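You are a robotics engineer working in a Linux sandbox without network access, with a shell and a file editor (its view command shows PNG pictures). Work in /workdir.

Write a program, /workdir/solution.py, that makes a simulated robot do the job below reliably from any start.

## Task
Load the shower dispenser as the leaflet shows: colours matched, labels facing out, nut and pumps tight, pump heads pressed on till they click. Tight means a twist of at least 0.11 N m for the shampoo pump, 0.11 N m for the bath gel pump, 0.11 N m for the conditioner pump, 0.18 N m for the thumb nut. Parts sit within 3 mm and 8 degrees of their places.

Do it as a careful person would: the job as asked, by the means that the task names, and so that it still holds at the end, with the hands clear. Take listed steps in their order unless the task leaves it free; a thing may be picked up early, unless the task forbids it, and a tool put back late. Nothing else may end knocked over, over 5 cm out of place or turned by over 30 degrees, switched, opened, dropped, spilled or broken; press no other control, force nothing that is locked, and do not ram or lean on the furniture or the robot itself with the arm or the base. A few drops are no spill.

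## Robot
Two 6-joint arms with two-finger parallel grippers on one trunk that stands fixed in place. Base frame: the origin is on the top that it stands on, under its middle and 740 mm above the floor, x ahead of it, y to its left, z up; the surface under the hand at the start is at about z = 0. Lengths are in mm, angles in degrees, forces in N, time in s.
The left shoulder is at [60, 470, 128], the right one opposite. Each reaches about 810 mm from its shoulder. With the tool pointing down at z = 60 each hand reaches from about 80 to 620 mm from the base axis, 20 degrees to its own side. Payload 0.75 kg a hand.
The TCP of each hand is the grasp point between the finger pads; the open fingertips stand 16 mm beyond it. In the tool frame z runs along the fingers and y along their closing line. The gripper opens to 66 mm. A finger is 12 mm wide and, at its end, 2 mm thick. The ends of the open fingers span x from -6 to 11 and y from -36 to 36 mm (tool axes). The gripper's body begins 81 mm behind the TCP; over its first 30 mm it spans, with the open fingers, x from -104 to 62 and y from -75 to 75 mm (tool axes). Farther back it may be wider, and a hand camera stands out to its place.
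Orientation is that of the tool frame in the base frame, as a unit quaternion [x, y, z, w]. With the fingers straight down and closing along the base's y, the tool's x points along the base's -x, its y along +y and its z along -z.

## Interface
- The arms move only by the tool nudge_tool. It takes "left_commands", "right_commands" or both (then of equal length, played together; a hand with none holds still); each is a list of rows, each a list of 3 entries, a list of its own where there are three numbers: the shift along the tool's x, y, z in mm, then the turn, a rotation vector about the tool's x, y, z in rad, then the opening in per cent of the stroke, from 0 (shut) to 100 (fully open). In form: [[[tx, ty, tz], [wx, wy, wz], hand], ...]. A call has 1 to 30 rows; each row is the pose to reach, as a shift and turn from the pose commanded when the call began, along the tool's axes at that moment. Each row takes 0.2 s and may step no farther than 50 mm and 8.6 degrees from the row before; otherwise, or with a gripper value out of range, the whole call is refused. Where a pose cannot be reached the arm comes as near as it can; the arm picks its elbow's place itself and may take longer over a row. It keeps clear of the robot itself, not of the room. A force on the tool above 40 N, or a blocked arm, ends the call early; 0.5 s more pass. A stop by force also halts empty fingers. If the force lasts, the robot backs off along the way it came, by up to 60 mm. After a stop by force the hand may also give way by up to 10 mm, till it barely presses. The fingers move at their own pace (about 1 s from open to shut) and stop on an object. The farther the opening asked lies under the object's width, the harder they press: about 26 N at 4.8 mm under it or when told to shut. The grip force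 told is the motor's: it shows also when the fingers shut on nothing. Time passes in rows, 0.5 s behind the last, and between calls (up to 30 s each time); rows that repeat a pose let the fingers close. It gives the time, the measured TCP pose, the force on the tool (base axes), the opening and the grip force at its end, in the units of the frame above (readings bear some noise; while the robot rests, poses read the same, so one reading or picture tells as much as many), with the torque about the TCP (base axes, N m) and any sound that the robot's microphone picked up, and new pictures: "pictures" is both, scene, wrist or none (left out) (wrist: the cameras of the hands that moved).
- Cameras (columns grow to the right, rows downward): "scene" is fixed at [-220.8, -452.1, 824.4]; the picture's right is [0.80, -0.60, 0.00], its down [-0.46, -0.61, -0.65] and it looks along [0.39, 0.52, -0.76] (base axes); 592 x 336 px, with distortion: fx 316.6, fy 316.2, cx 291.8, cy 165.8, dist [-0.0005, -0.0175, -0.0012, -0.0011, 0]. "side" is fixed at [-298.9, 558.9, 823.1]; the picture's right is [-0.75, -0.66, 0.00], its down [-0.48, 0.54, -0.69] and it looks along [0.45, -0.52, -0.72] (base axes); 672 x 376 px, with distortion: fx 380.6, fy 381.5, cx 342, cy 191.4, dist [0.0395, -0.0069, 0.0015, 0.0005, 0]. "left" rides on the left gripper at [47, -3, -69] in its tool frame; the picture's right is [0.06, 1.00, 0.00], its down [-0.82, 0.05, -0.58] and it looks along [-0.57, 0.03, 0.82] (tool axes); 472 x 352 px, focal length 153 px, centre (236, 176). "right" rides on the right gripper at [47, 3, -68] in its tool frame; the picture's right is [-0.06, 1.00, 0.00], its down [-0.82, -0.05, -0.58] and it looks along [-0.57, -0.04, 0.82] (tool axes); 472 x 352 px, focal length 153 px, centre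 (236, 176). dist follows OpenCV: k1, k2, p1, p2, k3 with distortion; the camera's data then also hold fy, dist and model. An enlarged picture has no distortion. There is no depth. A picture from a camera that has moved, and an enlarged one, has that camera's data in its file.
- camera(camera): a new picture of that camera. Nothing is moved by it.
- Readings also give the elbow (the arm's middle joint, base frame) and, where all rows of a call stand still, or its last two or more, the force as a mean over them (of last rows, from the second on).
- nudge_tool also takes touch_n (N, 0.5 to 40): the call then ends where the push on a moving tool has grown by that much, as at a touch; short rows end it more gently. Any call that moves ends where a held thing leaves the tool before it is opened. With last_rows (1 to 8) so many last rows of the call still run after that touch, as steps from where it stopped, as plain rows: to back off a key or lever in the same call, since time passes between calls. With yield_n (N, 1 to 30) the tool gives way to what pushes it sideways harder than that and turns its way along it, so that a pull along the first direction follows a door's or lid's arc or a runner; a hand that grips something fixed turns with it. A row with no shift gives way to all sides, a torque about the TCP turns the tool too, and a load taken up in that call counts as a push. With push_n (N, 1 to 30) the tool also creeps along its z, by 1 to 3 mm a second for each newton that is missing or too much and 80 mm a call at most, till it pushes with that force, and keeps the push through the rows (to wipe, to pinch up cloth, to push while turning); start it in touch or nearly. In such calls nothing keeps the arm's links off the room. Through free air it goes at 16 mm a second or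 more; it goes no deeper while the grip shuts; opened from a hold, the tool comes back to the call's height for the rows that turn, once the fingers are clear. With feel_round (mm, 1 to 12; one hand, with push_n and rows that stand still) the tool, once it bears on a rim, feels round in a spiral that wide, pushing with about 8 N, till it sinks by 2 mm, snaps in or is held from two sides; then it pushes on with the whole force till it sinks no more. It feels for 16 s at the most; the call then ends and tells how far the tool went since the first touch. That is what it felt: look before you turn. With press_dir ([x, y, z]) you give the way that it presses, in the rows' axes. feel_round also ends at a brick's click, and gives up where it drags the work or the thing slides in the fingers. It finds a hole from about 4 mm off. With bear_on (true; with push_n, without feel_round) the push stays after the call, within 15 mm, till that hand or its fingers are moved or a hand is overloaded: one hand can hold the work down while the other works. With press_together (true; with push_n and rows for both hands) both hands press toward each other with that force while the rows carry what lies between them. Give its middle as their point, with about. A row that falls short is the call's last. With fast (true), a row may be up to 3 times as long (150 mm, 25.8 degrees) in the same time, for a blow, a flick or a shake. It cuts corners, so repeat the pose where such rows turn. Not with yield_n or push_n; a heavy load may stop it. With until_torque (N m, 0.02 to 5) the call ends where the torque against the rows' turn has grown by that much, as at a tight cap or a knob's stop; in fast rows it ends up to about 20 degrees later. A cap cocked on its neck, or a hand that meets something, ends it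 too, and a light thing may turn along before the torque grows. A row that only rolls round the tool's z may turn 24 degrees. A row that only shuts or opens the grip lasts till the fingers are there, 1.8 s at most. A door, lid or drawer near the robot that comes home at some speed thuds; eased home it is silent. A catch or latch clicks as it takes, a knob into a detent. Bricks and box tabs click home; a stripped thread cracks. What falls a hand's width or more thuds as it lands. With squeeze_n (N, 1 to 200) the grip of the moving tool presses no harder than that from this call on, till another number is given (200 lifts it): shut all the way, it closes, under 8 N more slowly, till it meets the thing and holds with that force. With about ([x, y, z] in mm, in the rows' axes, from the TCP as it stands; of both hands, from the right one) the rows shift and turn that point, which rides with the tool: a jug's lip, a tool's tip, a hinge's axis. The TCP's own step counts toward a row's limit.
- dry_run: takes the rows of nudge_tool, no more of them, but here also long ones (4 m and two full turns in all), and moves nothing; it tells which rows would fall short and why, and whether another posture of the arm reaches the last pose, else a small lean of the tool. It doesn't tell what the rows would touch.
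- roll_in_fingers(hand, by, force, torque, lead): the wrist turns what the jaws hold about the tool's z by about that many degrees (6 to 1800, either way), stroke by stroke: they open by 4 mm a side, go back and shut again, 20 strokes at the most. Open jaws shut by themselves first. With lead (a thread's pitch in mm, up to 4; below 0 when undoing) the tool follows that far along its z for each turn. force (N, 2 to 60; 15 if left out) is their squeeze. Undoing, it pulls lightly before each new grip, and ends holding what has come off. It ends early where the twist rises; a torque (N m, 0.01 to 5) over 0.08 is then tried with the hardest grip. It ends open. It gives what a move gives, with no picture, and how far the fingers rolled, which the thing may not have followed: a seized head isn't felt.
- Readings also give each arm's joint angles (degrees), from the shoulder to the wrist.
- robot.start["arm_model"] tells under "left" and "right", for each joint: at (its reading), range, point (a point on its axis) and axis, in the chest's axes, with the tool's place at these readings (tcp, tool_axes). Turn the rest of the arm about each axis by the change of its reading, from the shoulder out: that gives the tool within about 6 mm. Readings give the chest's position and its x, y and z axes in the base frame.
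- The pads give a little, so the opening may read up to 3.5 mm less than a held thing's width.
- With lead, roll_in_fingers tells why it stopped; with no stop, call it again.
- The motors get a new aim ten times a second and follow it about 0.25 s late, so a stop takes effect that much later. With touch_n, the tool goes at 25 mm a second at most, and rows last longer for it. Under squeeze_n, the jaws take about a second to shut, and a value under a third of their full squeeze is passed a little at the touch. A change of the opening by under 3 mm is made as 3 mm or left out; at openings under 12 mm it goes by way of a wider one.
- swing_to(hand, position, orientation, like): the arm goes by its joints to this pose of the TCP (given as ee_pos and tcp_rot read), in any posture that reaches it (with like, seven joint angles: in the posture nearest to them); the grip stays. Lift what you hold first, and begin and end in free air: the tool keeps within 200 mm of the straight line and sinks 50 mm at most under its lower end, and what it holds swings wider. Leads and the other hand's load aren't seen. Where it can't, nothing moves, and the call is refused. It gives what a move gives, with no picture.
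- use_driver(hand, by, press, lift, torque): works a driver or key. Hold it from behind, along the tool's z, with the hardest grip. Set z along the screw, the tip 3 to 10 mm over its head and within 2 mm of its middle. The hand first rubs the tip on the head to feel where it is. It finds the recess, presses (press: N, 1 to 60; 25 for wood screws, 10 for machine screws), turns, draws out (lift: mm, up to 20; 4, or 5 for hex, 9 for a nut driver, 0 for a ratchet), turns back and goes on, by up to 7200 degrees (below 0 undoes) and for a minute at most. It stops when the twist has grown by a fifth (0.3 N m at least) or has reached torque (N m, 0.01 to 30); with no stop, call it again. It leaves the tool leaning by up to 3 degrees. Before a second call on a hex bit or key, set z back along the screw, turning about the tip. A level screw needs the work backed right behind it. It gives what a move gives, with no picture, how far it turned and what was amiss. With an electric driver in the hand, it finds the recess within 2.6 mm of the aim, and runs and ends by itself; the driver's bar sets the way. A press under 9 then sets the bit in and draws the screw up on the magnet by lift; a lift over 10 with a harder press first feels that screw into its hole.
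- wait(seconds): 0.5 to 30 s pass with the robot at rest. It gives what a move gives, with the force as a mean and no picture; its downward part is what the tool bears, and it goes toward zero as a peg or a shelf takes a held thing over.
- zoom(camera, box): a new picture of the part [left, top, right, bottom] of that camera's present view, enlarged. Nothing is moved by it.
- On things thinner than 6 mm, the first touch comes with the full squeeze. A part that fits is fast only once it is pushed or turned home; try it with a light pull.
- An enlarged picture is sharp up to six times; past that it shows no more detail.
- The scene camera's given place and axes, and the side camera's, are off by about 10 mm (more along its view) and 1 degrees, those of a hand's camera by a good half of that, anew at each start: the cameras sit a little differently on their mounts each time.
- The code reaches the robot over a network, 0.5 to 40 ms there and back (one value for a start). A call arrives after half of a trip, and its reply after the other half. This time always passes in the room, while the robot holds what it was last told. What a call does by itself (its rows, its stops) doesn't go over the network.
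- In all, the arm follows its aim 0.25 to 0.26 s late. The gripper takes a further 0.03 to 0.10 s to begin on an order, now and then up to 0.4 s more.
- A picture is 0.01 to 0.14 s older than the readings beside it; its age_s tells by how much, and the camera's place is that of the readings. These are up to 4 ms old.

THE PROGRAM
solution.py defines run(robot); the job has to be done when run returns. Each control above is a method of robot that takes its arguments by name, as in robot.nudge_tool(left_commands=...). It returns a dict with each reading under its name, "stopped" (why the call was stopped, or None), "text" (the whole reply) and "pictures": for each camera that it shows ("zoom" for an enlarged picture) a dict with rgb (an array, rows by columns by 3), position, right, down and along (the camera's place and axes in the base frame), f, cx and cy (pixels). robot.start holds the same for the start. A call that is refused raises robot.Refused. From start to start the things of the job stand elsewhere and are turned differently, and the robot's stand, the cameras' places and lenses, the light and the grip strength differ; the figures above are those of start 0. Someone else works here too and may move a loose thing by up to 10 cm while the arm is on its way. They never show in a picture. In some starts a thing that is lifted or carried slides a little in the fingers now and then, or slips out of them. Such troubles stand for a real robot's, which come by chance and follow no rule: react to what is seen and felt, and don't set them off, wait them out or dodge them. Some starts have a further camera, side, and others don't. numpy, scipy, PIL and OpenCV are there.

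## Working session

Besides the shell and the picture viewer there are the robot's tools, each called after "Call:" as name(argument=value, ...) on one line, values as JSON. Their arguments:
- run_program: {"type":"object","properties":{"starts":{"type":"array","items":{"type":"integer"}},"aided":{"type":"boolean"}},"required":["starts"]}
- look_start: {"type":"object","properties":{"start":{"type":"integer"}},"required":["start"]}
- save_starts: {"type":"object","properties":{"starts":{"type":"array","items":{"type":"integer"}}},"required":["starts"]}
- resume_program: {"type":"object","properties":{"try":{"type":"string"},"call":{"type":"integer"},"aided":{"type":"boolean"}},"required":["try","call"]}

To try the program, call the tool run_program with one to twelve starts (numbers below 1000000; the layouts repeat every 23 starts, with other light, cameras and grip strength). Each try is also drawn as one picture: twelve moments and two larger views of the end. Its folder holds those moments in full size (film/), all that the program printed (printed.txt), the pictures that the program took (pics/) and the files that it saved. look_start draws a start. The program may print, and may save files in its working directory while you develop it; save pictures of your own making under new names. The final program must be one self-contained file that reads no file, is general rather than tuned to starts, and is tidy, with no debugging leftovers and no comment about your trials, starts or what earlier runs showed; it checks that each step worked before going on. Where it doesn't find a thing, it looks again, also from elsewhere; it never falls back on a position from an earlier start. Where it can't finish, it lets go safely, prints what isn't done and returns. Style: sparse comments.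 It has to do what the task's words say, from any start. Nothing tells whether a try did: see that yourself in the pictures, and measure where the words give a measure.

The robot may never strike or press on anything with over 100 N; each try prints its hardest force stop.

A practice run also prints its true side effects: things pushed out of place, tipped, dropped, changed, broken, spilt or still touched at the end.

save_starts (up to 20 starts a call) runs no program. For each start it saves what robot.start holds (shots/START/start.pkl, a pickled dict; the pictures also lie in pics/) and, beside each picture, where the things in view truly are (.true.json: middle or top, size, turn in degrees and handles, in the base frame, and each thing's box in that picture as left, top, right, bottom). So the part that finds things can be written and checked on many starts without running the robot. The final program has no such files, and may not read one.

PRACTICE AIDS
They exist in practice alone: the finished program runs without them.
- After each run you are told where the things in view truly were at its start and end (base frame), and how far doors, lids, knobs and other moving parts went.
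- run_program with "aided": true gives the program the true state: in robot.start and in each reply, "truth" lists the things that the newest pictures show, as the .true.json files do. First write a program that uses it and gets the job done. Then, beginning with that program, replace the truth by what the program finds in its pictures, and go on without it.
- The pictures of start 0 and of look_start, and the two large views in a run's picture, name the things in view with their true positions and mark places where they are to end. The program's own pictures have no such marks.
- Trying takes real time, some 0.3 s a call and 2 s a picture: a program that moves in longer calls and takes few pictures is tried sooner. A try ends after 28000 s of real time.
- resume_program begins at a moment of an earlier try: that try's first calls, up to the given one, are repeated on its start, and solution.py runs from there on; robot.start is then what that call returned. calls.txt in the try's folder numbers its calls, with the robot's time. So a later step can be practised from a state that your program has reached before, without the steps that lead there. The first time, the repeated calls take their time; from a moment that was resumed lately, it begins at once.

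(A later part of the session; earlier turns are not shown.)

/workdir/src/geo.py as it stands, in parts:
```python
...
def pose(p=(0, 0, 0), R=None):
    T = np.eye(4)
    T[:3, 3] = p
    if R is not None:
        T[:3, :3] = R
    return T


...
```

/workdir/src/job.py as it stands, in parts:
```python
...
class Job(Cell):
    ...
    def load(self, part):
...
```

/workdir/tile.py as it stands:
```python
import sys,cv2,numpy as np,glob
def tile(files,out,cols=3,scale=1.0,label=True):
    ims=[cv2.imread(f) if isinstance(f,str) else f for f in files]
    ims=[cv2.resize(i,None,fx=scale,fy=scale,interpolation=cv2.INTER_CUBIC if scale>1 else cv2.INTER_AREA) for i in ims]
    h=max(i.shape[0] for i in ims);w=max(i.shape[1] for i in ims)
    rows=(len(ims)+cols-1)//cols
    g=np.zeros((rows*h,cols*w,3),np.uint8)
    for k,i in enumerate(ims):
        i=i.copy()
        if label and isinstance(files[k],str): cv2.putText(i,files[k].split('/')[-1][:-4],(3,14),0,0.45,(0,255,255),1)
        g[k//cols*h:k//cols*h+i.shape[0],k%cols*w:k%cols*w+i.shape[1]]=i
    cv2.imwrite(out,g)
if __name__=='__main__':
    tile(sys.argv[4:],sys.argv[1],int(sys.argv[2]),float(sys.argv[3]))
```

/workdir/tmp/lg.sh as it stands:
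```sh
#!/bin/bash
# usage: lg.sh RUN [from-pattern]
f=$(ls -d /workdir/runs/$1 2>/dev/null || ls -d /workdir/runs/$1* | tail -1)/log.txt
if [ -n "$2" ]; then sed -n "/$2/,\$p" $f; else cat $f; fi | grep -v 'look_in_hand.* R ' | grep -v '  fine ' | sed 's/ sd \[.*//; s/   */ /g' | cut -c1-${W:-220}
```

Call:
run_program(starts=[49,101,71,83,91,57,58,59,61,79], aided=true)

```text
start 49: the program ran to its end; ended at 1971 s after 2250 calls; force stops 2, the hardest at 40 N; side effects: none; picture: runs/055_start49/film.png
truly, at the start (base frame, mm): square shampoo bottle middle [152.0, 173.0, 63.0], turned -119.0 degrees; square bath gel bottle middle [226.0, 123.0, 63.0], turned -98.0 degrees; square conditioner bottle middle [163.0, 255.0, 63.0], turned -66.0 degrees; locking yoke middle [50.0, 251.0, 16.0], turned -84.0 degrees; thumb nut middle [69.0, -159.0, 8.0], turned -102.0 degrees; shampoo pump middle [220.0, -382.0, 79.0], turned -90.0 degrees; bath gel pump middle [220.0, -258.0, 79.0], turned -90.0 degrees; conditioner pump middle [220.0, -320.0, 79.0], turned -90.0 degrees; shampoo pump head middle [76.0, -323.0, 11.0], turned -93.0 degrees; bath gel pump head middle [149.0, -317.0, 11.0], turned -95.0 degrees; conditioner pump head middle [149.0, -263.0, 11.0], turned -91.0 degrees; leaflet middle [396.0, 9.0, 133.0], turned -100.0 degrees
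truly, at the end (base frame, mm): square shampoo bottle middle [160.0, 11.0, 71.0], turned -90.0 degrees; square bath gel bottle middle [159.0, -49.0, 71.0], turned -90.0 degrees; square conditioner bottle middle [159.0, -111.0, 71.0], turned -90.0 degrees; locking yoke middle [181.0, -50.0, 116.0], turned -90.0 degrees; thumb nut middle [212.0, -50.0, 126.0], turned 64.0 degrees; shampoo pump middle [160.0, 11.0, 85.0], turned -48.0 degrees; bath gel pump middle [159.0, -49.0, 95.0], turned -53.0 degrees; conditioner pump middle [159.0, -111.0, 85.0], turned 169.0 degrees; shampoo pump head middle [149.0, 10.0, 152.0], turned -90.0 degrees; bath gel pump head middle [149.0, -317.0, 11.0], turned -95.0 degrees; conditioner pump head middle [148.0, -111.0, 152.0], turned -90.0 degrees
the left arm was stopped: injected drop
the right arm was stopped: injected drop
the right arm was stopped: stopped in row 8 (right hand): the force on the tool passed its limit at 40 N (the readings are from after the stop); the commanded pose is now the measured one
the right arm was stopped: stopped in row 8 (right hand): the force on the tool passed its limit at 40 N (the readings are from after the stop); the commanded pose is now the measured one
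the nut is not where it was
the right arm was stopped: injected drop
the right arm was stopped: injected drop
the bath gel pump is not where it was
the bath gel pump is not where it was
the right arm was stopped: injected drop
the bath gel pump is not where it was
the bath gel pump is not where it was
the bath gel pump is not where it was
the bath gel pump is not where it was
the bath gel pump is not where it was
the bath gel pump is not where it was
FAILED bath gel pump
the shampoo head is not where it was
the right arm was stopped: injected drop
the right arm was stopped: injected drop
ok MB 283 real 2187 in calls 1658 01:56:42

start 101: the program ran to its end; ended at 1728 s after 1998 calls; force stops 0; side effects: none; picture: runs/055_start101/film.png
truly, at the start (base frame, mm): square shampoo bottle middle [244.0, 281.0, 63.0], turned -104.0 degrees; square bath gel bottle middle [271.0, 191.0, 63.0], turned -98.0 degrees; square conditioner bottle middle [176.0, 387.0, 63.0], turned -57.0 degrees; locking yoke middle [106.0, 265.0, 13.0], turned -89.0 degrees; thumb nut middle [23.0, -94.0, 8.0], turned -68.0 degrees; shampoo pump middle [220.0, -332.0, 79.0], turned -90.0 degrees; bath gel pump middle [220.0, -208.0, 79.0], turned -90.0 degrees; conditioner pump middle [220.0, -270.0, 79.0], turned -90.0 degrees; shampoo pump head middle [74.0, -260.0, 11.0], turned -83.0 degrees; bath gel pump head middle [-27.0, -329.0, 11.0], turned -89.0 degrees; conditioner pump head middle [23.0, -151.0, 11.0], turned -81.0 degrees; leaflet middle [429.0, 1.0, 133.0], turned -95.0 degrees
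truly, at the end (base frame, mm): square shampoo bottle middle [160.0, 60.0, 71.0], turned -90.0 degrees; square bath gel bottle middle [161.0, 1.0, 71.0], turned -90.0 degrees; square conditioner bottle middle [161.0, -59.0, 71.0], turned -90.0 degrees; locking yoke middle [182.0, 1.0, 116.0], turned -89.0 degrees; thumb nut middle [212.0, 0.0, 126.0], turned 168.0 degrees; shampoo pump middle [160.0, 60.0, 85.0], turned -117.0 degrees; bath gel pump middle [161.0, 1.0, 85.0], turned -80.0 degrees; conditioner pump middle [161.0, -59.0, 85.0], turned -154.0 degrees; shampoo pump head middle [149.0, 60.0, 152.0], turned -91.0 degrees; bath gel pump head middle [150.0, 0.0, 152.0], turned -89.0 degrees; conditioner pump head middle [150.0, -59.0, 152.0], turned -89.0 degrees
the left arm was stopped: injected drop
the right arm was stopped: injected drop
the nut is not where it was
the right arm was stopped: injected drop
the right arm was stopped: injected drop
the right arm was stopped: injected drop
the right arm was stopped: injected drop
the right arm was stopped: injected drop
the right arm was stopped: injected drop
ok MB 256 real 2062 in calls 1624 01:57:46

start 71: the program ran to its end; ended at 1833 s after 1983 calls; force stops 1, the hardest at 40 N; side effects: none; picture: runs/055_start71/film.png
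truly, at the start (base frame, mm): square shampoo bottle middle [246.0, 212.0, 63.0], turned -74.0 degrees; square bath gel bottle middle [287.0, -3.0, 63.0], turned -66.0 degrees; square conditioner bottle middle [167.0, 327.0, 63.0], turned -100.0 degrees; locking yoke middle [5.0, 183.0, 13.0], turned -99.0 degrees; thumb nut middle [-4.0, -245.0, 8.0], turned -60.0 degrees; shampoo pump middle [220.0, -382.0, 79.0], turned -90.0 degrees; bath gel pump middle [220.0, -258.0, 79.0], turned -90.0 degrees; conditioner pump middle [220.0, -320.0, 79.0], turned -90.0 degrees; shampoo pump head middle [9.0, -192.0, 11.0], turned -96.0 degrees; bath gel pump head middle [91.0, -352.0, 11.0], turned -92.0 degrees; conditioner pump head middle [-10.0, -108.0, 11.0], turned -88.0 degrees; leaflet middle [524.0, 86.0, 133.0], turned -92.0 degrees
truly, at the end (base frame, mm): square shampoo bottle middle [160.0, 11.0, 71.0], turned -90.0 degrees; square bath gel bottle middle [161.0, -50.0, 71.0], turned -90.0 degrees; square conditioner bottle middle [161.0, -110.0, 71.0], turned -90.0 degrees; locking yoke middle [182.0, -50.0, 116.0], turned -89.0 degrees; thumb nut middle [212.0, -50.0, 126.0], turned -40.0 degrees; shampoo pump middle [160.0, 11.0, 85.0], turned -151.0 degrees; bath gel pump middle [161.0, -50.0, 85.0], turned -125.0 degrees; conditioner pump middle [161.0, -110.0, 85.0], turned -116.0 degrees; shampoo pump head middle [150.0, 11.0, 153.0], turned -91.0 degrees; bath gel pump head middle [153.0, -57.0, 152.0], turned -49.0 degrees; conditioner pump head middle [115.0, -12.0, 11.0], turned -162.0 degrees
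the left arm was stopped: injected drop
the right arm was stopped: injected drop
the right arm was stopped: injected drop
the right arm was stopped: injected drop
the right arm was stopped: injected drop
the right arm was stopped: injected drop
the right arm was stopped: injected drop
the right arm was stopped: injected drop
the fingers missed the conditioner head
no hand can bring the conditioner head to its place
no hand can bring the conditioner head to its place
no hand can bring the conditioner head to its place
no hand can bring the conditioner head to its place
no hand can bring the conditioner head to its place
no hand can bring the conditioner head to its place
no hand can bring the conditioner head to its place
FAILED conditioner head
orkdir/src/cell.py", line 203, in park
    self.go(arm, pose([290, 450 * arm.side, 320], down(0)))
                                  ^^^^^^^^
AttributeError: 'NoneType' object has no attribute 'side'
 MB 275 real 2290 in calls 1715 01:56:43

start 83: the program ran to its end; ended at 1992 s after 2337 calls; force stops 3, the hardest at 46 N; side effects: none; picture: runs/055_start83/film.png
truly, at the start (base frame, mm): square shampoo bottle middle [160.0, 238.0, 63.0], turned -100.0 degrees; square bath gel bottle middle [214.0, 164.0, 63.0], turned -113.0 degrees; square conditioner bottle middle [70.0, 331.0, 63.0], turned -89.0 degrees; locking yoke middle [60.0, 182.0, 17.0], turned -91.0 degrees; thumb nut middle [80.0, -158.0, 8.0], turned -61.0 degrees; shampoo pump middle [220.0, -382.0, 79.0], turned -90.0 degrees; bath gel pump middle [220.0, -258.0, 79.0], turned -90.0 degrees; conditioner pump middle [220.0, -320.0, 79.0], turned -90.0 degrees; shampoo pump head middle [10.0, -322.0, 11.0], turned -118.0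 degrees; bath gel pump head middle [90.0, -350.0, 11.0], turned -94.0 degrees; conditioner pump head middle [-1.0, -120.0, 11.0], turned -102.0 degrees; leaflet middle [433.0, -107.0, 133.0], turned -75.0 degrees
truly, at the end (base frame, mm): square shampoo bottle middle [161.0, 10.0, 71.0], turned -89.0 degrees; square bath gel bottle middle [160.0, -49.0, 71.0], turned -91.0 degrees; square conditioner bottle middle [160.0, -110.0, 71.0], turned -90.0 degrees; locking yoke middle [182.0, -50.0, 116.0], turned -90.0 degrees; thumb nut middle [212.0, -50.0, 126.0], turned -161.0 degrees; shampoo pump middle [161.0, 10.0, 85.0], turned -129.0 degrees; bath gel pump middle [160.0, -49.0, 95.0], turned -65.0 degrees; conditioner pump middle [160.0, -110.0, 95.0], turned -63.0 degrees; shampoo pump head middle [150.0, 10.0, 152.0], turned -90.0 degrees; bath gel pump head middle [90.0, -350.0, 11.0], turned -94.0 degrees; conditioner pump head middle [-1.0, -120.0, 11.0], turned -102.0 degrees
the left arm was stopped: injected drop
the right arm was stopped: injected drop
the right arm was stopped: injected drop
the right arm was stopped: injected drop
the bath gel pump is not where it was
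the bath gel pump is not where it was
the right arm was stopped: injected drop
the conditioner pump is not where it was
the conditioner pump is not where it was
the bath gel pump is not where it was
the bath gel pump is not where it was
the bath gel pump is not where it was
the conditioner pump is not where it was
the conditioner pump is not where it was
the conditioner pump is not where it was
the bath gel pump is not where it was
the bath gel pump is not where it was
the bath gel pump is not where it was
FAILED bath gel pump
the conditioner pump is not where it was
the conditioner pump is not where it was
the conditioner pump is not where it was
the conditioner pump is not where it was
the conditioner pump is not where it was
the conditioner pump is not where it was
the conditioner pump is not where it was
the conditioner pump is not where it was
the conditioner pump is not where it was
FAILED conditioner pump
the right arm was stopped: injected drop
the shampoo head is not where it was
the right arm was stopped: stopped in row 5 (right hand): the force on the tool passed its limit at 40 N (the readings are from after the stop); the commanded pose is now the measured one
the right arm was stopped: stopped in row 5 (right hand): the held thing left the tool; the commanded pose is now the measured one
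the shampoo head is not where it was
ok MB 261 real 2164 in calls 1489 01:56:43

start 91: the program ran to its end; ended at 917 s after 879 calls; force stops 0; side effects: none; picture: runs/055_start91/film.png
truly, at the start (base frame, mm): square shampoo bottle middle [149.0, 283.0, 63.0], turned -77.0 degrees; square bath gel bottle middle [201.0, 202.0, 63.0], turned -103.0 degrees; square conditioner bottle middle [252.0, 396.0, 63.0], turned -86.0 degrees; locking yoke middle [17.0, 247.0, 19.0], turned -71.0 degrees; thumb nut middle [159.0, -148.0, 8.0], turned -103.0 degrees; shampoo pump middle [220.0, -332.0, 79.0], turned -90.0 degrees; bath gel pump middle [220.0, -208.0, 79.0], turned -90.0 degrees; conditioner pump middle [220.0, -270.0, 79.0], turned -90.0 degrees; shampoo pump head middle [66.0, -126.0, 11.0], turned -54.0 degrees; bath gel pump head middle [86.0, -352.0, 11.0], turned -84.0 degrees; conditioner pump head middle [66.0, -220.0, 11.0], turned -68.0 degrees; leaflet middle [443.0, 12.0, 133.0], turned -109.0 degrees
truly, at the end (base frame, mm): square shampoo bottle middle [160.0, 61.0, 71.0], turned -90.0 degrees; square bath gel bottle middle [160.0, 1.0, 71.0], turned -90.0 degrees; square conditioner bottle middle [409.0, 351.0, 21.0], turned -82.0 degrees; locking yoke middle [17.0, 247.0, 19.0], turned -71.0 degrees; thumb nut middle [159.0, -148.0, 8.0], turned -103.0 degrees; shampoo pump middle [220.0, -332.0, 79.0], turned -90.0 degrees; bath gel pump middle [220.0, -208.0, 79.0], turned -90.0 degrees; conditioner pump middle [220.0, -270.0, 79.0], turned -90.0 degrees; shampoo pump head middle [66.0, -126.0, 11.0], turned -54.0 degrees; bath gel pump head middle [86.0, -352.0, 11.0], turned -84.0 degrees;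 conditioner pump head middle [66.0, -220.0, 11.0], turned -68.0 degrees; leaflet middle [474.0, 69.0, 133.0], turned -102.0 degrees
the left arm was stopped: injected drop
the conditioner bottle is not to be found
the conditioner bottle is not to be found
the conditioner bottle is not to be found
the conditioner bottle is not to be found
the conditioner bottle is not to be found
the conditioner bottle is not to be found
the conditioner bottle is not to be found
the conditioner bottle is not to be found
FAILED conditioner bottle
f(left)
         ~~~~~~~~~~^^^^^^
  File "/workdir/src/job.py", line 526, in work_off
    raise Trouble(f'the {part.name} could not be fitted')
arm.Trouble: the conditioner bottle could not be fitted
 MB 275 real 891 in calls 531 01:58:25

start 57: the program ran to its end; ended at 2856 s after 3048 calls; force stops 4, the hardest at 64 N; side effects: none; picture: runs/055_start57/film.png
truly, at the start (base frame, mm): square shampoo bottle middle [320.0, 107.0, 63.0], turned -66.0 degrees; square bath gel bottle middle [354.0, -1.0, 63.0], turned -65.0 degrees; square conditioner bottle middle [198.0, 278.0, 63.0], turned -55.0 degrees; locking yoke middle [77.0, 168.0, 16.0], turned -92.0 degrees; thumb nut middle [-3.0, -98.0, 8.0], turned -114.0 degrees; shampoo pump middle [220.0, -382.0, 79.0], turned -90.0 degrees; bath gel pump middle [220.0, -258.0, 79.0], turned -90.0 degrees; conditioner pump middle [220.0, -320.0, 79.0], turned -90.0 degrees; shampoo pump head middle [-9.0, -255.0, 11.0], turned -52.0 degrees; bath gel pump head middle [90.0, -319.0, 11.0], turned -60.0 degrees; conditioner pump head middle [157.0, -274.0, 11.0], turned -89.0 degrees
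truly, at the end (base frame, mm): square shampoo bottle middle [160.0, 11.0, 71.0], turned -90.0 degrees; square bath gel bottle middle [160.0, -50.0, 71.0], turned -89.0 degrees; square conditioner bottle middle [160.0, -110.0, 71.0], turned -90.0 degrees; locking yoke middle [182.0, -49.0, 116.0], turned -89.0 degrees; thumb nut middle [212.0, -50.0, 126.0], turned 79.0 degrees; shampoo pump middle [160.0, 11.0, 85.0], turned -95.0 degrees; bath gel pump middle [387.0, -108.0, 11.0], turned -157.0 degrees; conditioner pump middle [160.0, -110.0, 95.0], turned -48.0 degrees; shampoo pump head middle [149.0, 11.0, 152.0], turned -90.0 degrees; bath gel pump head middle [90.0, -319.0, 11.0], turned -60.0 degrees; conditioner pump head middle [157.0, -270.0, 11.0], turned -85.0 degrees
the left arm was stopped: injected drop
the right arm was stopped: injected drop
the right arm was stopped: stopped in row 2 (right hand): the force on the tool passed its limit at 64 N (the readings are from after the stop); the commanded pose is now the measured one
the right arm was stopped: stopped in row 6 (right hand): the force on the tool passed its limit at 40 N (the readings are from after the stop); the commanded pose is now the measured one
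the right arm was stopped: stopped in row 6 (right hand): the force on the tool passed its limit at 40 N (the readings are from after the stop); the commanded pose is now the measured one
the nut is not where it was
the nut is not where it was
the right arm was stopped: injected drop
the shampoo pump is not to be found
the shampoo pump is not to be found
the right arm was stopped: injected drop
the bath gel pump is not to be found
the bath gel pump is not to be found
the conditioner pump has slipped
the conditioner pump is not where it was
the conditioner pump is not where it was
the shampoo pump is not to be found
the bath gel pump is not to be found
the bath gel pump is not to be found
the bath gel pump is not to be found
the conditioner pump is not where it was
the conditioner pump is not where it was
the conditioner pump is not where it was
the bath gel pump is not to be found
the bath gel pump is not to be found
the bath gel pump is not to be found
FAILED bath gel pump
the conditioner pump is not where it was
the conditioner pump is not where it was
the conditioner pump is not where it was
the conditioner pump is not where it was
the conditioner pump is not where it was
the conditioner pump is not where it was
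the conditioner pump is not where it was
the conditioner pump is not where it was
the conditioner pump is not where it was
FAILED conditioner pump
the right arm was stopped: injected drop
ok MB 298 real 2681 in calls 1855 01:57:29

start 58: the program ran to its end; ended at 1648 s after 1862 calls; force stops 2, the hardest at 47 N; side effects: hk nut on the floor; hk pump a is still touched; hk pump b is still touched; picture: runs/055_start58/film.png
truly, at the start (base frame, mm): square shampoo bottle middle [171.0, 228.0, 63.0], turned -86.0 degrees; square bath gel bottle middle [212.0, 142.0, 63.0], turned -111.0 degrees; square conditioner bottle middle [317.0, 335.0, 63.0], turned -80.0 degrees; locking yoke middle [50.0, 246.0, 18.0], turned -75.0 degrees; thumb nut middle [5.0, -165.0, 8.0], turned -100.0 degrees; shampoo pump middle [220.0, -382.0, 79.0], turned -90.0 degrees; bath gel pump middle [220.0, -258.0, 79.0], turned -90.0 degrees; conditioner pump middle [220.0, -320.0, 79.0], turned -90.0 degrees; shampoo pump head middle [30.0, -299.0, 11.0], turned -127.0 degrees; bath gel pump head middle [146.0, -304.0, 11.0], turned -105.0 degrees; conditioner pump head middle [99.0, -225.0, 11.0], turned -94.0 degrees; leaflet middle [428.0, 15.0, 133.0], turned -106.0 degrees
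truly, at the end (base frame, mm): square shampoo bottle middle [117.0, 0.0, 55.0], turned -97.0 degrees; square bath gel bottle middle [160.0, -50.0, 71.0], turned -92.0 degrees; square conditioner bottle middle [101.0, -119.0, 53.0], turned -97.0 degrees; locking yoke middle [63.0, -54.0, 71.0], turned -97.0 degrees; shampoo pump middle [102.0, 2.0, 54.0], turned -96.0 degrees; bath gel pump middle [125.0, 89.0, 40.0], turned -46.0 degrees; conditioner pump middle [87.0, -117.0, 51.0], turned -91.0 degrees; shampoo pump head middle [30.0, -299.0, 11.0], turned -127.0 degrees; bath gel pump head middle [146.0, -304.0, 11.0], turned -105.0 degrees; conditioner pump head middle [94.0, -233.0, 11.0], turned -107.0 degrees; leaflet middle [480.0, 115.0, 133.0], turned -100.0 degrees
the left arm was stopped: injected drop
no hand can bring the conditioner bottle to its place
no hand can bring the conditioner bottle to its place
no hand can bring the conditioner bottle to its place
the left arm was stopped: stopped in row 3 (left hand): the force on the tool passed its limit at 47 N (the readings are from after the stop); the commanded pose is now the measured one
the right arm was stopped: injected drop
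the nut is not to be found
the nut is not to be found
the nut is not to be found
the nut is not to be found
the nut is not to be found
the nut is not to be found
the nut is not to be found
the nut is not to be found
FAILED nut
the right arm was stopped: injected drop
the right arm was stopped: injected drop
there is no free way
there is no free way
the right arm was stopped: injected drop
           ~~~~~~~~~~~~^^
Refused: row 1 steps farther than a row can; nothing moved
 MB 282 real 1642 in calls 1200 01:57:47

start 59: the program ran to its end; ended at 2058 s after 2183 calls; force stops 3, the hardest at 58 N; side effects: hk head a on the floor; picture: runs/055_start59/film.png
truly, at the start (base frame, mm): square shampoo bottle middle [236.0, 226.0, 63.0], turned -101.0 degrees; square bath gel bottle middle [172.0, 128.0, 63.0], turned -71.0 degrees; square conditioner bottle middle [190.0, 344.0, 63.0], turned -116.0 degrees; locking yoke middle [55.0, 218.0, 17.0], turned -82.0 degrees; thumb nut middle [52.0, -86.0, 8.0], turned -74.0 degrees; shampoo pump middle [220.0, -382.0, 79.0], turned -90.0 degrees; bath gel pump middle [220.0, -258.0, 79.0], turned -90.0 degrees; conditioner pump middle [220.0, -320.0, 79.0], turned -90.0 degrees; shampoo pump head middle [17.0, -329.0, 11.0], turned -103.0 degrees; bath gel pump head middle [127.0, -295.0, 11.0], turned -126.0 degrees; conditioner pump head middle [118.0, -186.0, 11.0], turned -122.0 degrees; leaflet middle [468.0, 75.0, 133.0], turned -70.0 degrees
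truly, at the end (base frame, mm): square shampoo bottle middle [160.0, 10.0, 71.0], turned -90.0 degrees; square bath gel bottle middle [161.0, -49.0, 71.0], turned -90.0 degrees; square conditioner bottle middle [160.0, -110.0, 71.0], turned -89.0 degrees; locking yoke middle [182.0, -49.0, 116.0], turned -89.0 degrees; thumb nut middle [212.0, -50.0, 126.0], turned -109.0 degrees; shampoo pump middle [160.0, 10.0, 85.0], turned -119.0 degrees; bath gel pump middle [161.0, -49.0, 85.0], turned 37.0 degrees; conditioner pump middle [200.0, -45.0, 29.0], turned 11.0 degrees; shampoo pump head middle [-163.0, -4.0, -731.0], turned 22.0 degrees; bath gel pump head middle [150.0, -49.0, 152.0], turned -90.0 degrees; conditioner pump head middle [114.0, -180.0, 11.0], turned -162.0 degrees
the left arm was stopped: injected drop
the right arm was stopped: injected drop
the right arm was stopped: injected drop
the right arm was stopped: injected drop
the right arm was stopped: injected drop
the right arm was stopped: stopped in row 4 (right hand): the force on the tool passed its limit at 58 N (the readings are from after the stop); the commanded pose is now the measured one
no hand can bring the conditioner pump to its place
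the right arm was stopped: stopped in row 3 (right hand): the held thing left the tool; the commanded pose is now the measured one
the right arm was stopped: stopped in row 4 (right hand): the held thing left the tool; the commanded pose is now the measured one
no hand can bring the conditioner pump to its place
no hand can bring the conditioner pump to its place
no hand can bring the conditioner pump to its place
no hand can bring the conditioner pump to its place
FAILED conditioner pump
the right arm was stopped: injected drop
the shampoo head is not to be found
the shampoo head is not to be found
the right arm was stopped: injected drop
the shampoo head is not to be found
the shampoo head is not to be found
the shampoo head is not to be found
the shampoo head is not to be found
the shampoo head is not to be found
the shampoo head is not to be found
FAILED shampoo head
orkdir/src/cell.py", line 203, in park
    self.go(arm, pose([290, 450 * arm.side, 320], down(0)))
                                  ^^^^^^^^
AttributeError: 'NoneType' object has no attribute 'side'
 MB 301 real 2243 in calls 1590 01:57:37

start 61: the program ran to its end; ended at 2969 s after 3027 calls; force stops 19, the hardest at 61 N; side effects: none; picture: runs/055_start61/film.png
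truly, at the start (base frame, mm): square shampoo bottle middle [221.0, 209.0, 63.0], turned -74.0 degrees; square bath gel bottle middle [169.0, 136.0, 63.0], turned -99.0 degrees; square conditioner bottle middle [100.0, 309.0, 63.0], turned -53.0 degrees; locking yoke middle [78.0, 170.0, 16.0], turned -89.0 degrees; thumb nut middle [149.0, -201.0, 8.0], turned -65.0 degrees; shampoo pump middle [220.0, -382.0, 79.0], turned -90.0 degrees; bath gel pump middle [220.0, -258.0, 79.0], turned -90.0 degrees; conditioner pump middle [220.0, -320.0, 79.0], turned -90.0 degrees; shampoo pump head middle [133.0, -301.0, 11.0], turned -91.0 degrees; bath gel pump head middle [13.0, -285.0, 11.0], turned -78.0 degrees; conditioner pump head middle [-4.0, -233.0, 11.0], turned -94.0 degrees
truly, at the end (base frame, mm): square shampoo bottle middle [160.0, 10.0, 71.0], turned -90.0 degrees; square bath gel bottle middle [160.0, -50.0, 71.0], turned -90.0 degrees; square conditioner bottle middle [160.0, -110.0, 71.0], turned -91.0 degrees; locking yoke middle [182.0, -50.0, 116.0], turned -91.0 degrees; thumb nut middle [188.0, -170.0, 12.0], turned -22.0 degrees; shampoo pump middle [226.0, -316.0, 11.0], turned 70.0 degrees; bath gel pump middle [160.0, -50.0, 95.0], turned -58.0 degrees; conditioner pump middle [160.0, -110.0, 85.0], turned -12.0 degrees; shampoo pump head middle [132.0, -304.0, 11.0], turned -77.0 degrees; bath gel pump head middle [13.0, -286.0, 11.0], turned -78.0 degrees; conditioner pump head middle [149.0, -110.0, 152.0], turned -90.0 degrees; leaflet middle [477.0, 177.0, 133.0], turned -93.0 degrees
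 commanded pose is now the measured one
FAILED nut
the right arm was stopped: injected drop
the right arm was stopped: stopped in row 20 (right hand): the force on the tool passed its limit at 40 N (the readings are from after the stop); the commanded pose is now the measured one
the right arm was stopped: stopped in row 21 (right hand): the force on the tool passed its limit at 40 N (the readings are from after the stop); the commanded pose is now the measured one
the right arm was stopped: injected drop
the bath gel pump is not to be found
the bath gel pump is not where it was
the right arm was stopped: injected drop
the right arm was stopped: stopped in row 23 (right hand): the force on the tool passed its limit at 40 N (the readings are from after the stop); the commanded pose is now the measured one
the right arm was stopped: stopped in row 20 (right hand): the force on the tool passed its limit at 40 N (the readings are from after the stop); the commanded pose is now the measured one
the right arm was stopped: stopped in row 20 (right hand): the force on the tool passed its limit at 40 N (the readings are from after the stop); the commanded pose is now the measured one
the bath gel pump is not to be found
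the bath gel pump is not to be found
the bath gel pump is not to be found
the right arm was stopped: stopped in row 21 (right hand): the force on the tool passed its limit at 40 N (the readings are from after the stop); the commanded pose is now the measured one
there is no free way
the right arm was stopped: stopped in row 20 (right hand): the force on the tool passed its limit at 40 N (the readings are from after the stop); the commanded pose is now the measured one
FAILED shampoo pump
the bath gel pump is not where it was
the bath gel pump is not where it was
the bath gel pump is not to be found
the bath gel pump is not to be found
the bath gel pump is not to be found
the bath gel pump is not to be found
the bath gel pump is not to be found
the bath gel pump is not where it was
the bath gel pump is not to be found
FAILED bath gel pump
the right arm was stopped: injected drop
the conditioner head is not where it was
the right arm was stopped: out of reach
the right arm was stopped: out of reach
the conditioner head is not where it was
the right arm was stopped: stopped in row 11 (right hand): the held thing left the tool; the commanded pose is now the measured one
the conditioner head is not where it was
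ok MB 297 real 2812 in calls 1772 01:58:25

start 79: the program ran to its end; ended at 2315 s after 2523 calls; force stops 0; side effects: none; picture: runs/055_start79/film.png
truly, at the start (base frame, mm): square shampoo bottle middle [98.0, -320.0, 63.0], turned 116.0 degrees; square bath gel bottle middle [-29.0, -128.0, 63.0], turned 75.0 degrees; square conditioner bottle middle [-5.0, -273.0, 63.0], turned 124.0 degrees; locking yoke middle [231.0, -340.0, 17.0], turned 82.0 degrees; thumb nut middle [318.0, 40.0, 8.0], turned 126.0 degrees; shampoo pump middle [80.0, 282.0, 79.0], turned 90.0 degrees; bath gel pump middle [80.0, 158.0, 79.0], turned 90.0 degrees; conditioner pump middle [80.0, 220.0, 79.0], turned 90.0 degrees; shampoo pump head middle [246.0, 96.0, 11.0], turned 82.0 degrees; bath gel pump head middle [167.0, 251.0, 11.0], turned 88.0 degrees; conditioner pump head middle [204.0, 152.0, 11.0], turned 84.0 degrees
truly, at the end (base frame, mm): square shampoo bottle middle [140.0, -111.0, 71.0], turned 90.0 degrees; square bath gel bottle middle [140.0, -51.0, 71.0], turned 90.0 degrees; square conditioner bottle middle [141.0, 10.0, 71.0], turned 90.0 degrees; locking yoke middle [118.0, -51.0, 116.0], turned 91.0 degrees; thumb nut middle [88.0, -50.0, 126.0], turned 148.0 degrees; shampoo pump middle [140.0, -111.0, 85.0], turned 54.0 degrees; bath gel pump middle [140.0, -51.0, 95.0], turned 62.0 degrees; conditioner pump middle [141.0, 10.0, 85.0], turned 66.0 degrees; shampoo pump head middle [151.0, -110.0, 152.0], turned 91.0 degrees; bath gel pump head middle [167.0, 251.0, 11.0], turned 88.0 degrees; conditioner pump head middle [151.0, 10.0, 153.0], turned 91.0 degrees
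the right arm was stopped: injected drop
the left arm was stopped: injected drop
the left arm was stopped: injected drop
the left arm was stopped: injected drop
the bath gel pump is not where it was
the bath gel pump is not to be found
the left arm was stopped: injected drop
the left arm was stopped: stopped in row 14 (left hand): the held thing left the tool; the commanded pose is now the measured one
no hand can bring the conditioner pump to its place
the bath gel pump is not where it was
the bath gel pump is not where it was
the bath gel pump is not where it was
no hand can bring the conditioner pump to its place
no hand can bring the conditioner pump to its place
no hand can bring the conditioner pump to its place
the bath gel pump is not where it was
the bath gel pump is not where it was
the bath gel pump is not where it was
FAILED bath gel pump
the conditioner pump is not where it was
the left arm was stopped: injected drop
the shampoo head is not where it was
the conditioner head is not where it was
the left arm was stopped: injected drop
ok MB 282 real 2515 in calls 1895 01:56:43
```

```bash
cd /workdir; grep -h '!! drop' runs/055_*/log.txt | awk '{print $5,$6,$7,$8,$9,$10,$11,$12}' | grep pump; W=190 tmp/lg.sh 055_start49 | awk '/!! drop bath gel pump/{f=1} f' | grep -v 'note make_out' | grep -v "< go" | head -24
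```

```text
shampoo pump T([197.5 -4.3 253.6] y8 l0) 
bath gel pump T([177.2 -31.2 247.9] y11 l0)
conditioner pump T([179.2 -93.3 251. ] y12 l0)
shampoo pump T([190.4 -19.4 252. ] y160 l0)
bath gel pump T([162.8 -49.6 189.7] y29 l0)
conditioner pump T([ 204.2 -178.7 249.7] y48 l0)
shampoo pump T([ 261.6 -301.9 242.9] y133 l0)
bath gel pump T([163.2 -49.5 252. ] y76
conditioner pump T([ 162.2 -109.1 240.7] y16 l1)
shampoo pump T([156.7 11.2 250.9] y164 l0) 
bath gel pump T([156. -51.1 251. ] y30
conditioner pump T([ 188.4 -171.8 248.5] y19 l0)
shampoo pump T([ 254.3 -306.6 243.3] y124 l1)
bath gel pump T([ 209.4 -154.2 246.3] y62
conditioner pump T([ 197.8 -171.6 249.7] y16 l0)
shampoo pump T([ 266. -216.8 246. ] y158
bath gel pump T([163.1 -51. 192.4] y-15 l1)
conditioner pump T([ 202.3 -181.8 250. ] y8
shampoo pump T([ 237.9 -123.4 249.5] y149 l0)
bath gel pump T([177.2 -80.9 249.2] y87 l0)
conditioner pump T([ 211.3 -212.3 246.4] y1 l0)
shampoo pump T([ 24.7 111.9 246. ] y-150
bath gel pump T([139. -48.7 189.1] y-164 l1)
conditioner pump T([138.5 11. 252.6] y120 l0) 
shampoo pump T([188.7 -21. 252.2] y-4 l0) 
bath gel pump T([164. -52.2 210.6] y14 l0)
conditioner pump T([ 162.2 -113. 207.7] y14 l0)
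1312 1108.7 !! drop bath gel pump T([162.8 -49.6 189.7] y29 l0)
1312 1108.7 > recover bath gel pump the right arm was stopped: injected drop
1313 1109.5 < set_opening 0.0 -> 0.0 24N
1314 1110.8 < set_opening 43.0 -> 42.6 0N
1315 1111.9 > load bath gel pump
1315 1111.9 > bring bath gel pump
1328 1120.8 patches #15 bath gel pump [[164.0, -48.0, 147.0], [360.0, -28.0, 26.0]] truth {'c': [159.0, -49.0, 95.0], 'tilt': 0, 'yaw': 37.0, 'z': [26.0, 164.0]}
1340 1129.7 > make_out bath gel pump [164.5 -48. 147.5] (.., .., ..)
1340 1129.7 patches #16 bath gel pump [[165.0, -49.0, 157.0]] truth {'c': [159.0, -49.0, 95.0], 'tilt': 0, 'yaw': 37.0, 'z': [26.0, 164.0]}
1340 1129.7 fit#664 fit_apart orange R 0.44 n187 [-2.7 -1.0 3.0 | 1.1 -5.2 7.7]
1340 1129.7 fit#665 fit_apart orange R 0.47 n174 [-3.2 -1.2 0.2 | 1.8 2.7 -5.3]
1340 1129.7 fit#666 fit_apart orange R 0.28 n167 [6.1 1.0 -0.3 | 4.3 -2.4 -12.3]
1340 1129.7 fit#667 fit_apart orange R 0.47 n225 [-2.4 -0.5 2.4 | 1.8 -4.4 0.9]
1340 1129.7 fit#668 fit_apart orange R 0.48 n191 [0.2 -1.1 0.5 | -13.9 17.0 -2.7]
1340 1129.7 fit#669 fit_apart orange R 0.26 n214 [3.5 0.7 1.2 | 4.7 -3.6 -8.3]
1340 1129.7 fit#670 fit_apart orange R 0.52 n180 [0.8 0.5 3.9 | -9.1 1.0 -6.5]
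1340 1129.7 fit#671 fit_apart orange R 0.58 n152 [-1.6 -1.6 2.9 | -4.2 4.1 -0.0]
1340 1129.7 fit#672 fit_apart orange R 0.43 n158 [0.2 2.2 -3.7 | -11.6 -0.7 2.5]
1340 1129.7 fit#673 fit_apart orange R 0.50 n169 [1.3 0.4 1.3 | -1.1 -1.6 -1.2]
1340 1129.7 fit#674 fit_apart orange R 0.62 n146 [-0.6 -0.4 -0.8 | 0.6 -0.6 0.6]
1340 1129.7 fit#675 fit_apart orange R 0.18 n171 [-0.6 -7.0 -0.3 | -5.1 1.8 3.2]
1340 1129.7 fit#676 fit_apart orange R 0.55 n174 [-3.5 3.8 2.0 | -12.5 -10.6 5.5]
1340 1129.7 fit#677 fit_apart orange R 0.56 n174 [1.7 -3.2 0.4 | 10.5 12.1 3.6]
1340 1129.7 fit#678 fit_apart orange R 0.40 n220 [3.5 -2.9 -0.3 | 7.9 8.2 11.1]
```

```bash
cd /workdir; for s in 49 57 61; do echo == $s; W=200 tmp/lg.sh 055_start$s | grep -v 'note make_out' | grep -v 'fit#' | grep -B3 'passed its limit' | grep -v '> load\|> bring\|> recover' | cut -c1-175 | head -24; done
```

```text
== 49
 589 473.1 < settle True [-0.3 0.3 0.1 | 0.1 -0.7 -0.3]
 590 474.2 < set_opening 0.0 -> 25.4 33N
 592 475.3 > set_down right T([ 20. -200. 0.] y-1 l0)
 594 477.6 ! nudge_tool stopped in row 8 (right hand): the force on the tool passed its limit at 40 N (the reading ['stops so far: 1, the hardest at 40 N']
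--
 633 509.6 < settle False [-1.0 -0.1 -0.0 | -0.4 -0.3 -0.0]
 634 510.7 < set_opening 0.0 -> 25.8 33N
 636 511.8 > set_down right T([ 20. -200. 0.] y-1 l0)
 638 514.0 ! nudge_tool stopped in row 8 (right hand): the force on the tool passed its limit at 40 N (the reading ['stops so far: 2, the hardest at 40 N']
== 57
 633 515.4 > take right nut {T([-6.6 1.8 18.9] y165 l130), 26.4, 11, T([0. 0. 0.] y0 l0)}
 636 525.6 < go right T([ 65.3 -209.7 57.5] y135 l140) q[ 60. -11. 150. 57. 49. 62.]
 638 526.7 < settle True [0.4 0.9 1.4 | 0.3 0.0 -0.1]
 640 528.0 ! nudge_tool stopped in row 2 (right hand): the force on the tool passed its limit at 64 N (the reading ['stops so far: 1, the hardest at 64 N']
--
 661 577.8 < settle True [-0.1 -0.4 -0.4 | 0.1 0.3 0.1]
 662 578.9 < set_opening 0.0 -> 25.3 26N
 664 580.1 > set_down right T([ 60. -200. 0.] y1 l0)
 666 582.1 ! nudge_tool stopped in row 6 (right hand): the force on the tool passed its limit at 40 N (the reading ['stops so far: 2, the hardest at 64 N']
--
 668 584.0 > set_down right T([ 53.5 -197.1 14.1] y46 l90)
 672 588.1 < go right T([ 66.3 -210. 61.7] y139 l140) q[ 61. -15. 151. 58. 46. 59.]
 675 590.2 < settle True [0.1 0.4 0.4 | -0.4 -0.2 -0.2]
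 676 591.3 ! nudge_tool stopped in row 3 (right hand): the force on the tool passed its limit at 58 N (the reading ['stops so far: 3, the hardest at 64 N']
--
 699 621.2 < settle True [0.2 0.4 0.5 | -0.2 -0.5 0.0]
 700 622.3 < set_opening 0.0 -> 25.3 26N
 702 623.5 > set_down right T([ 60. -200. 0.] y1 l0)
 704 625.3 ! nudge_tool stopped in row 6 (right hand): the force on the tool passed its limit at 40 N (the reading ['stops so far: 4, the hardest at 64 N']
== 61
 464 368.0 < go right T([ 189.9 -174.3 66.5] y-93 l158) q[ 59. -8. 135. 20. 36. -43.]
 466 368.9 < settle True [0.6 -0.1 2.4 | 0.6 -0.1 -0.3]
 470 371.4 < settle True [0.3 -1.3 -6.2 | 0.1 -0.2 -1.5]
 472 372.9 ! nudge_tool stopped in row 3 (right hand): the force on the tool passed its limit at 58 N (the reading ['stops so far: 1, the hardest at 58 N']
--
 486 394.3 < go right T([ 189.9 -174.2 66.7] y-92 l158) q[ 60. -8. 135. 19. 36. -42.]
 488 395.1 < settle True [0.5 0.4 1.8 | 0.5 -0.2 -0.2]
 493 398.4 < settle False [0.8 -0.2 -6.3 | 0.1 -0.1 -1.4]
 495 399.9 ! nudge_tool stopped in row 3 (right hand): the force on the tool passed its limit at 49 N (the reading ['stops so far: 2, the hardest at 58 N']
--
 508 420.7 < go right T([ 190. -174.2 66.6] y-94 l158) q[ 60. -8. 135. 19. 35. -41.]
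 510 421.6 < settle True [0.5 1.1 2.0 | 0.4 -0.1 -0.4]
 515 424.9 < settle False [-0.3 -0.7 -6.4 | -0.3 0.5 -1.3]
 517 426.3 ! nudge_tool stopped in row 3 (right hand): the force on the tool passed its limit at 40 N (the reading ['stops so far: 3, the hardest at 58 N']
--
 527 433.0 > take right nut {T([-2.4 0. -5. ] y0 l0), 26.4, 12, T([0. 0. 0.] y0 l0)}
 530 446.9 < go right T([ 189.7 -174.3 66.8] y-93 l158) q[ 60. -8. 135. 19. 36. -42.]
 533 448.6 < settle True [-0.5 0.9 1.3 | -0.3 -0.3 -0.1]
 536 450.7 ! nudge_tool stopped in row 1 (right hand): the force on the tool passed its limit at 40 N (the reading ['stops so far: 4, the hardest at 58 N']
 536 450.7 < settle False [-2.7 -4.1 -7.0 | -1.0 0.3 0.5]
 538 452.1 ! nudge_tool stopped in row 3 (right hand): the force on the tool passed its limit at 61 N (the reading ['stops so far: 5, the hardest at 61 N']
--
 548 458.9 > take right nut {T([-2.4 0. -5. ] y0 l0), 26.4, 12, T([0. 0. 0.] y0 l0)}
 551 472.1 < go right T([ 190. -174.3 66.8] y-94 l158) q[ 59. -8. 135. 19. 35. -41.]
```

```bash
cd /workdir; cat > tmp/stops.py <<'E'
import sys,pickle; sys.path[:0]=['/workdir/src']
from job import *
np.set_printoptions(suppress=True,linewidth=200,precision=0)
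for r in sys.argv[1:]:
    for n,name,k,rep in pickle.load(open(f'/workdir/runs/{r}/calls.pkl','rb')):
        if rep.get('stopped') and ('limit' in rep['stopped'] or 'block' in rep['stopped']):
            h='left' if 'left_commands' in k else 'right'; T=pose(rep[h+'_ee_pos'],Rotation.from_quat(rep[h+'_tcp_rot']).as_matrix())
            print(r[-2:],n,h,rep['stopped'][11:18],len(k[h+'_commands']),rep['stopped'].split('limit at')[-1][:5],T[:3,3],'z',(T[:3,2]*100),'q',np.delete(rep[h+'_joint angles'],2),'F',np.array(rep[h+'_ft_force']),'op',rep[h+'_opening'])
E
python tmp/stops.py 055_start49 055_start57 055_start61 055_start83 055_start59 055_start58 055_start71 052_start52
```

```text
49 594 right row 8 ( 14  40 N [  15. -214.   15.] z [-18.   3. -98.] q [ 92.  -3. 140.  15.  42. -73.] F [-1.  5.  1.] op 25.2
49 638 right row 8 ( 13  40 N [  10. -221.   16.] z [-18.  -6. -98.] q [ 93.  -1. 138.  15.  47. -63.] F [0. 6. 2.] op 25.2
57 640 right row 2 ( 2  64 N [  61. -210.   30.] z [-60.  55. -58.] q [ 51.   4. 154.  78.  56.  29.] F [-0.  0.  4.] op 41.9
57 666 right row 6 ( 13  40 N [  75. -208.   15.] z [-16.  14. -98.] q [ 78.  -4. 142.  18.  38.  98.] F [1. 4. 1.] op 25.3
57 676 right row 3 ( 3  58 N [  64. -211.   43.] z [-59.  63. -50.] q [ 48.   3. 157.  83.  60.  18.] F [-3. -0.  2.] op 25.3
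57 704 right row 6 ( 13  40 N [  65. -199.   18.] z [-29.  24. -92.] q [  74.   -4.  144.   36.   36. -101.] F [-0.  2.  1.] op 25.3
57 714 right row 3 ( 3 stopp [  58. -209.   27.] z [-61.  64. -47.] q [  48.   10.  157.   87.   62. -167.] F [-3. -1.  3.] op 25.3
61 472 right row 3 ( 3  58 N [ 190. -167.   38.] z [  1.  41. -91.] q [ 60.  -3. 138.  26.  26. -53.] F [-3. -2.  3.] op 42.1
61 495 right row 3 ( 3  49 N [ 189. -169.   37.] z [  1.  40. -92.] q [ 60.  -3. 138.  25.  26. -53.] F [-1. -1. -2.] op 42.1
61 517 right row 3 ( 3  40 N [ 191. -169.   37.] z [  2.  39. -92.] q [ 60.  -3. 138.  24.  27. -50.] F [-2. -3. -2.] op 42.1
61 536 right row 1 ( 1  40 N [ 190. -169.   38.] z [  1.  39. -92.] q [ 60.  -3. 138.  24.  27. -51.] F [1. 2. 2.] op 42.1
61 538 right row 3 ( 3  61 N [ 191. -168.   38.] z [  2.  41. -91.] q [ 60.  -3. 138.  25.  26. -51.] F [-2. -4.  0.] op 42.1
61 555 right row 2 ( 2  40 N [ 186. -173.   37.] z [  1.  38. -93.] q [ 60.  -4. 138.  23.  28. -49.] F [ 0. -1. -0.] op 42.1
61 571 right row 2 ( 2  40 N [ 187. -172.   38.] z [  1.  40. -92.] q [ 60.  -4. 138.  25.  27. -52.] F [ 2.  3. -1.] op 42.1
61 588 right row 1 ( 1  49 N [ 189. -169.   38.] z [  1.  39. -92.] q [ 60.  -3. 138.  24.  27. -51.] F [1. 3. 2.] op 42.1
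61 590 right row 3 ( 3  55 N [ 190. -168.   38.] z [  2.  41. -91.] q [ 60.  -4. 138.  25.  26. -52.] F [0. 2. 2.] op 42.1
61 613 right row 2 ( 2  52 N [ 190. -169.   37.] z [  1.  40. -92.] q [ 60.  -3. 138.  25.  26. -52.] F [-2. -3. -1.] op 42.1
61 715 right row 20  20  40 N [ 268. -348.  111.] z [-64.  26. -72.] q [  12.    6.  117.   23.   95. -132.] F [ 3.  0. -7.] op 46.0
61 727 right row 21  21  40 N [ 264. -346.  123.] z [-44.  29. -85.] q [  12.   -5.  123.   23.   86. -140.] F [-1. -1. -3.] op 46.4
61 1260 right row 23  23  40 N [ 266. -351.  120.] z [-61.  45. -66.] q [   5.    4.  120.   30.   95. -149.] F [ 7.  0. -7.] op 46.4
61 1272 right row 20  20  40 N [ 265. -346.  118.] z [-46.  -1. -89.] q [  23.   -1.  117.   10.   89. -119.] F [-1. -0.  2.] op 47.2
61 1283 right row 20  20  40 N [ 267. -346.  114.] z [-67.  22. -71.] q [  13.    7.  115.   22.   97. -128.] F [ 3.  0. -2.] op 46.4
61 1619 right row 21  21  40 N [ 264. -348.  123.] z [-44.  30. -85.] q [  12.   -5.  123.   22.   86. -140.] F [-2. -1. -2.] op 46.8
61 1639 right row 20  20  40 N [ 268. -349.  108.] z [-64.  26. -72.] q [  12.    7.  117.   22.   94. -132.] F [  4.   1. -13.] op 46.4
61 2643 right row 2 ( 2  43 N [  44. -189.   73.] z [ 53. -79. -31.] q [106.  37.  94. -20. 119. -16.] F [-1. -0. -0.] op 44.9
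61 2644 right row 4 ( 5  60 N [  43. -190.   72.] z [ 52. -80. -31.] q [105.  37.  94. -19. 119. -16.] F [-2.  3.  5.] op 44.9
83 1981 right row 3 ( 3  46 N [  51. -230.   54.] z [ -8. -91. -40.] q [ 89.  33. 103.   4. 111.   3.] F [ 0.  1. -2.] op 45.2
83 2043 right row 5 ( 13  40 N [  50. -206.   17.] z [-39.  25. -89.] q [  72.   -4.  146.   45.   39. -112.] F [0. 3. 1.] op 45.2
83 2206 right row 3 ( 3  40 N [  30. -198.   49.] z [ 44.  78. -45.] q [135.   3. 159. -96.  60. -27.] F [-2.  0. -2.] op 44.9
59 1209 right row 2 ( 5  40 N [ 235. -132.   97.] z [ 22.  49. -84.] q [ 61.  -7. 131.   7.  24. -31.] F [ 0. -1.  2.] op 46.6
59 1215 right row 4 ( 5  58 N [ 200. -134.   62.] z [ 15.  44. -89.] q [ 66.  -4. 133.   6.  23. -35.] F [-0. -3.  1.] op 47.4
59 1247 right row 1 ( 1  40 N [ 211. -132.   50.] z [-30.  45. -84.] q [ 50.   8. 124.  44.  48. -64.] F [ 1. -2.  5.] op 47.4
58 352 left row 1 ( 1  40 N [287. 146.  68.] z [ 94.   6. -34.] q [ 83.  22. 123. -81.  72.  41.] F [-2.  9.  2.] op 58.0
58 354 left row 3 ( 3  47 N [284. 149.  63.] z [ 94.   8. -34.] q [ 84.  23. 123. -79.  73.  45.] F [-3.  7.  3.] op 58.0
71 1892 right row 1 ( 1  40 N [103.  -3.  38.] z [ 32.  21. -92.] q [ 93.  23.  99. -26.  49.  78.] F [ 0. -0.  0.] op 0.0
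52 788 right row 1 ( 1  40 N [  16. -208.   21.] z [ 56.  56. -61.] q [136.   7. 149. -72.  56. -31.] F [-2.  0.  2.] op 42.8
```

```bash
cd /workdir; W=190 tmp/lg.sh 055_start57 | awk '$1>=626 && $1<=642' | grep -v fit_apart | grep -v 'note make' | cut -c1-190; cat tmp/fits.py
```

```text
 626 511.7 > make_out nut [ 58.91 -202.87 15.73] (.., .., ..)
 626 511.7 patches #7 nut [[58.0, -203.0, 13.0], [69.0, -195.0, -18.0], [50.0, -210.0, 47.0]] truth {'c': [54.0, -202.0, 13.0], 'tilt': 90, 'yaw': -44.0, 'z': [-3.0, 30.0]}
 626 511.7 < make_out True
 626 511.7 < make_out T([ 52.2 -197.2 12.8] y-44 l89) mid [ 58. -202. 13.] truth {'c': [54.0, -202.0, 13.0], 'tilt': 90, 'yaw': -44.0, 'z': [-3.0, 30.0]}
 626 511.7 < relay True
 626 511.7 > inspect nut
 629 515.4 < go right T([ 65.5 -170.2 138.2] y-91 l180) q[ 89. -8. 117. -0. 71. -0.]
 630 515.4 fit#351 look brass R 0.92 n205 [-0.6 0.6 -2.0 | 10.5 -8.5 0.5]
 631 515.4 fit#352 look brass 0.96 n257 [-0.0 -0.0 -0.1 | 0.0 -0.4 0.0]
 631 515.4 < plan_to_seat None
 631 515.4 > relay nut
 633 515.4 < plan_to_seat {9.0, right, {T([ 0. 2.4 18. ] y-90 l180), 26.4, 8, T([0. 0. 0.] y0 l0)}, T([213.6 -48.7 118.5] y-14 l0)}
 633 515.4 > take right nut {T([-6.6 1.8 18.9] y165 l130), 26.4, 11, T([0. 0. 0.] y0 l0)}
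 636 525.6 < go right T([ 65.3 -209.7 57.5] y135 l140) q[ 60. -11. 150. 57. 49. 62.]
 637 525.6 fit#353 look brass 0.67 n305 [-0.4 1.2 1.0 | 5.8 5.7 -0.7]
 637 525.6 fit#354 look brass R 0.65 n311 [0.5 0.3 0.7 | 1.5 1.8 -0.8]
 638 526.7 < settle True [0.4 0.9 1.4 | 0.3 0.0 -0.1]
 639 526.7 fit#355 look brass 0.53 n329 [-1.7 3.0 -2.8 | 5.1 5.4 1.0]
 639 526.7 fit#356 look brass R 0.49 n351 [0.6 -0.0 0.6 | -2.1 -2.5 0.5]
 640 528.0 ! nudge_tool stopped in row 2 (right hand): the force on the tool passed its limit at 64 N (the reading ['stops so far: 1, the hardest at 64 N']
 640 528.0 > recover nut the right arm was stopped: stopped in row 2 (right hand): the force on the tool passed its
 641 528.7 < set_opening 41.9 -> 41.9 0N
 642 529.9 > load nut
 642 529.9 > bring nut
 642 529.9 > inspect nut
import sys,cv2,numpy as np; sys.path[:0]=['.']
run=sys.argv[1]; ims=[]
for n in sys.argv[2:]:
    im=cv2.imread(f'runs/{run}/fits/{int(n):03d}.jpg')
    for k in range(0,im.shape[1],472):
        x=im[:,k:k+472].copy(); cv2.putText(x,n,(3,14),0,.5,(0,255,255),1); ims.append(x)
from tile import tile
tile(ims,'tmp/a.png',3)
```

```bash
cd /workdir; python tmp/fits.py 055_start57 351 353 355; cp tmp/a.png tmp/b.png;  python tmp/fits.py 052_start52 441 443 445; python -c "
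import cv2,numpy as np; cv2.imwrite('tmp/a.png',np.vstack([cv2.imread('tmp/b.png'),cv2.imread('tmp/a.png')]))"
```

```text
(no output)
```

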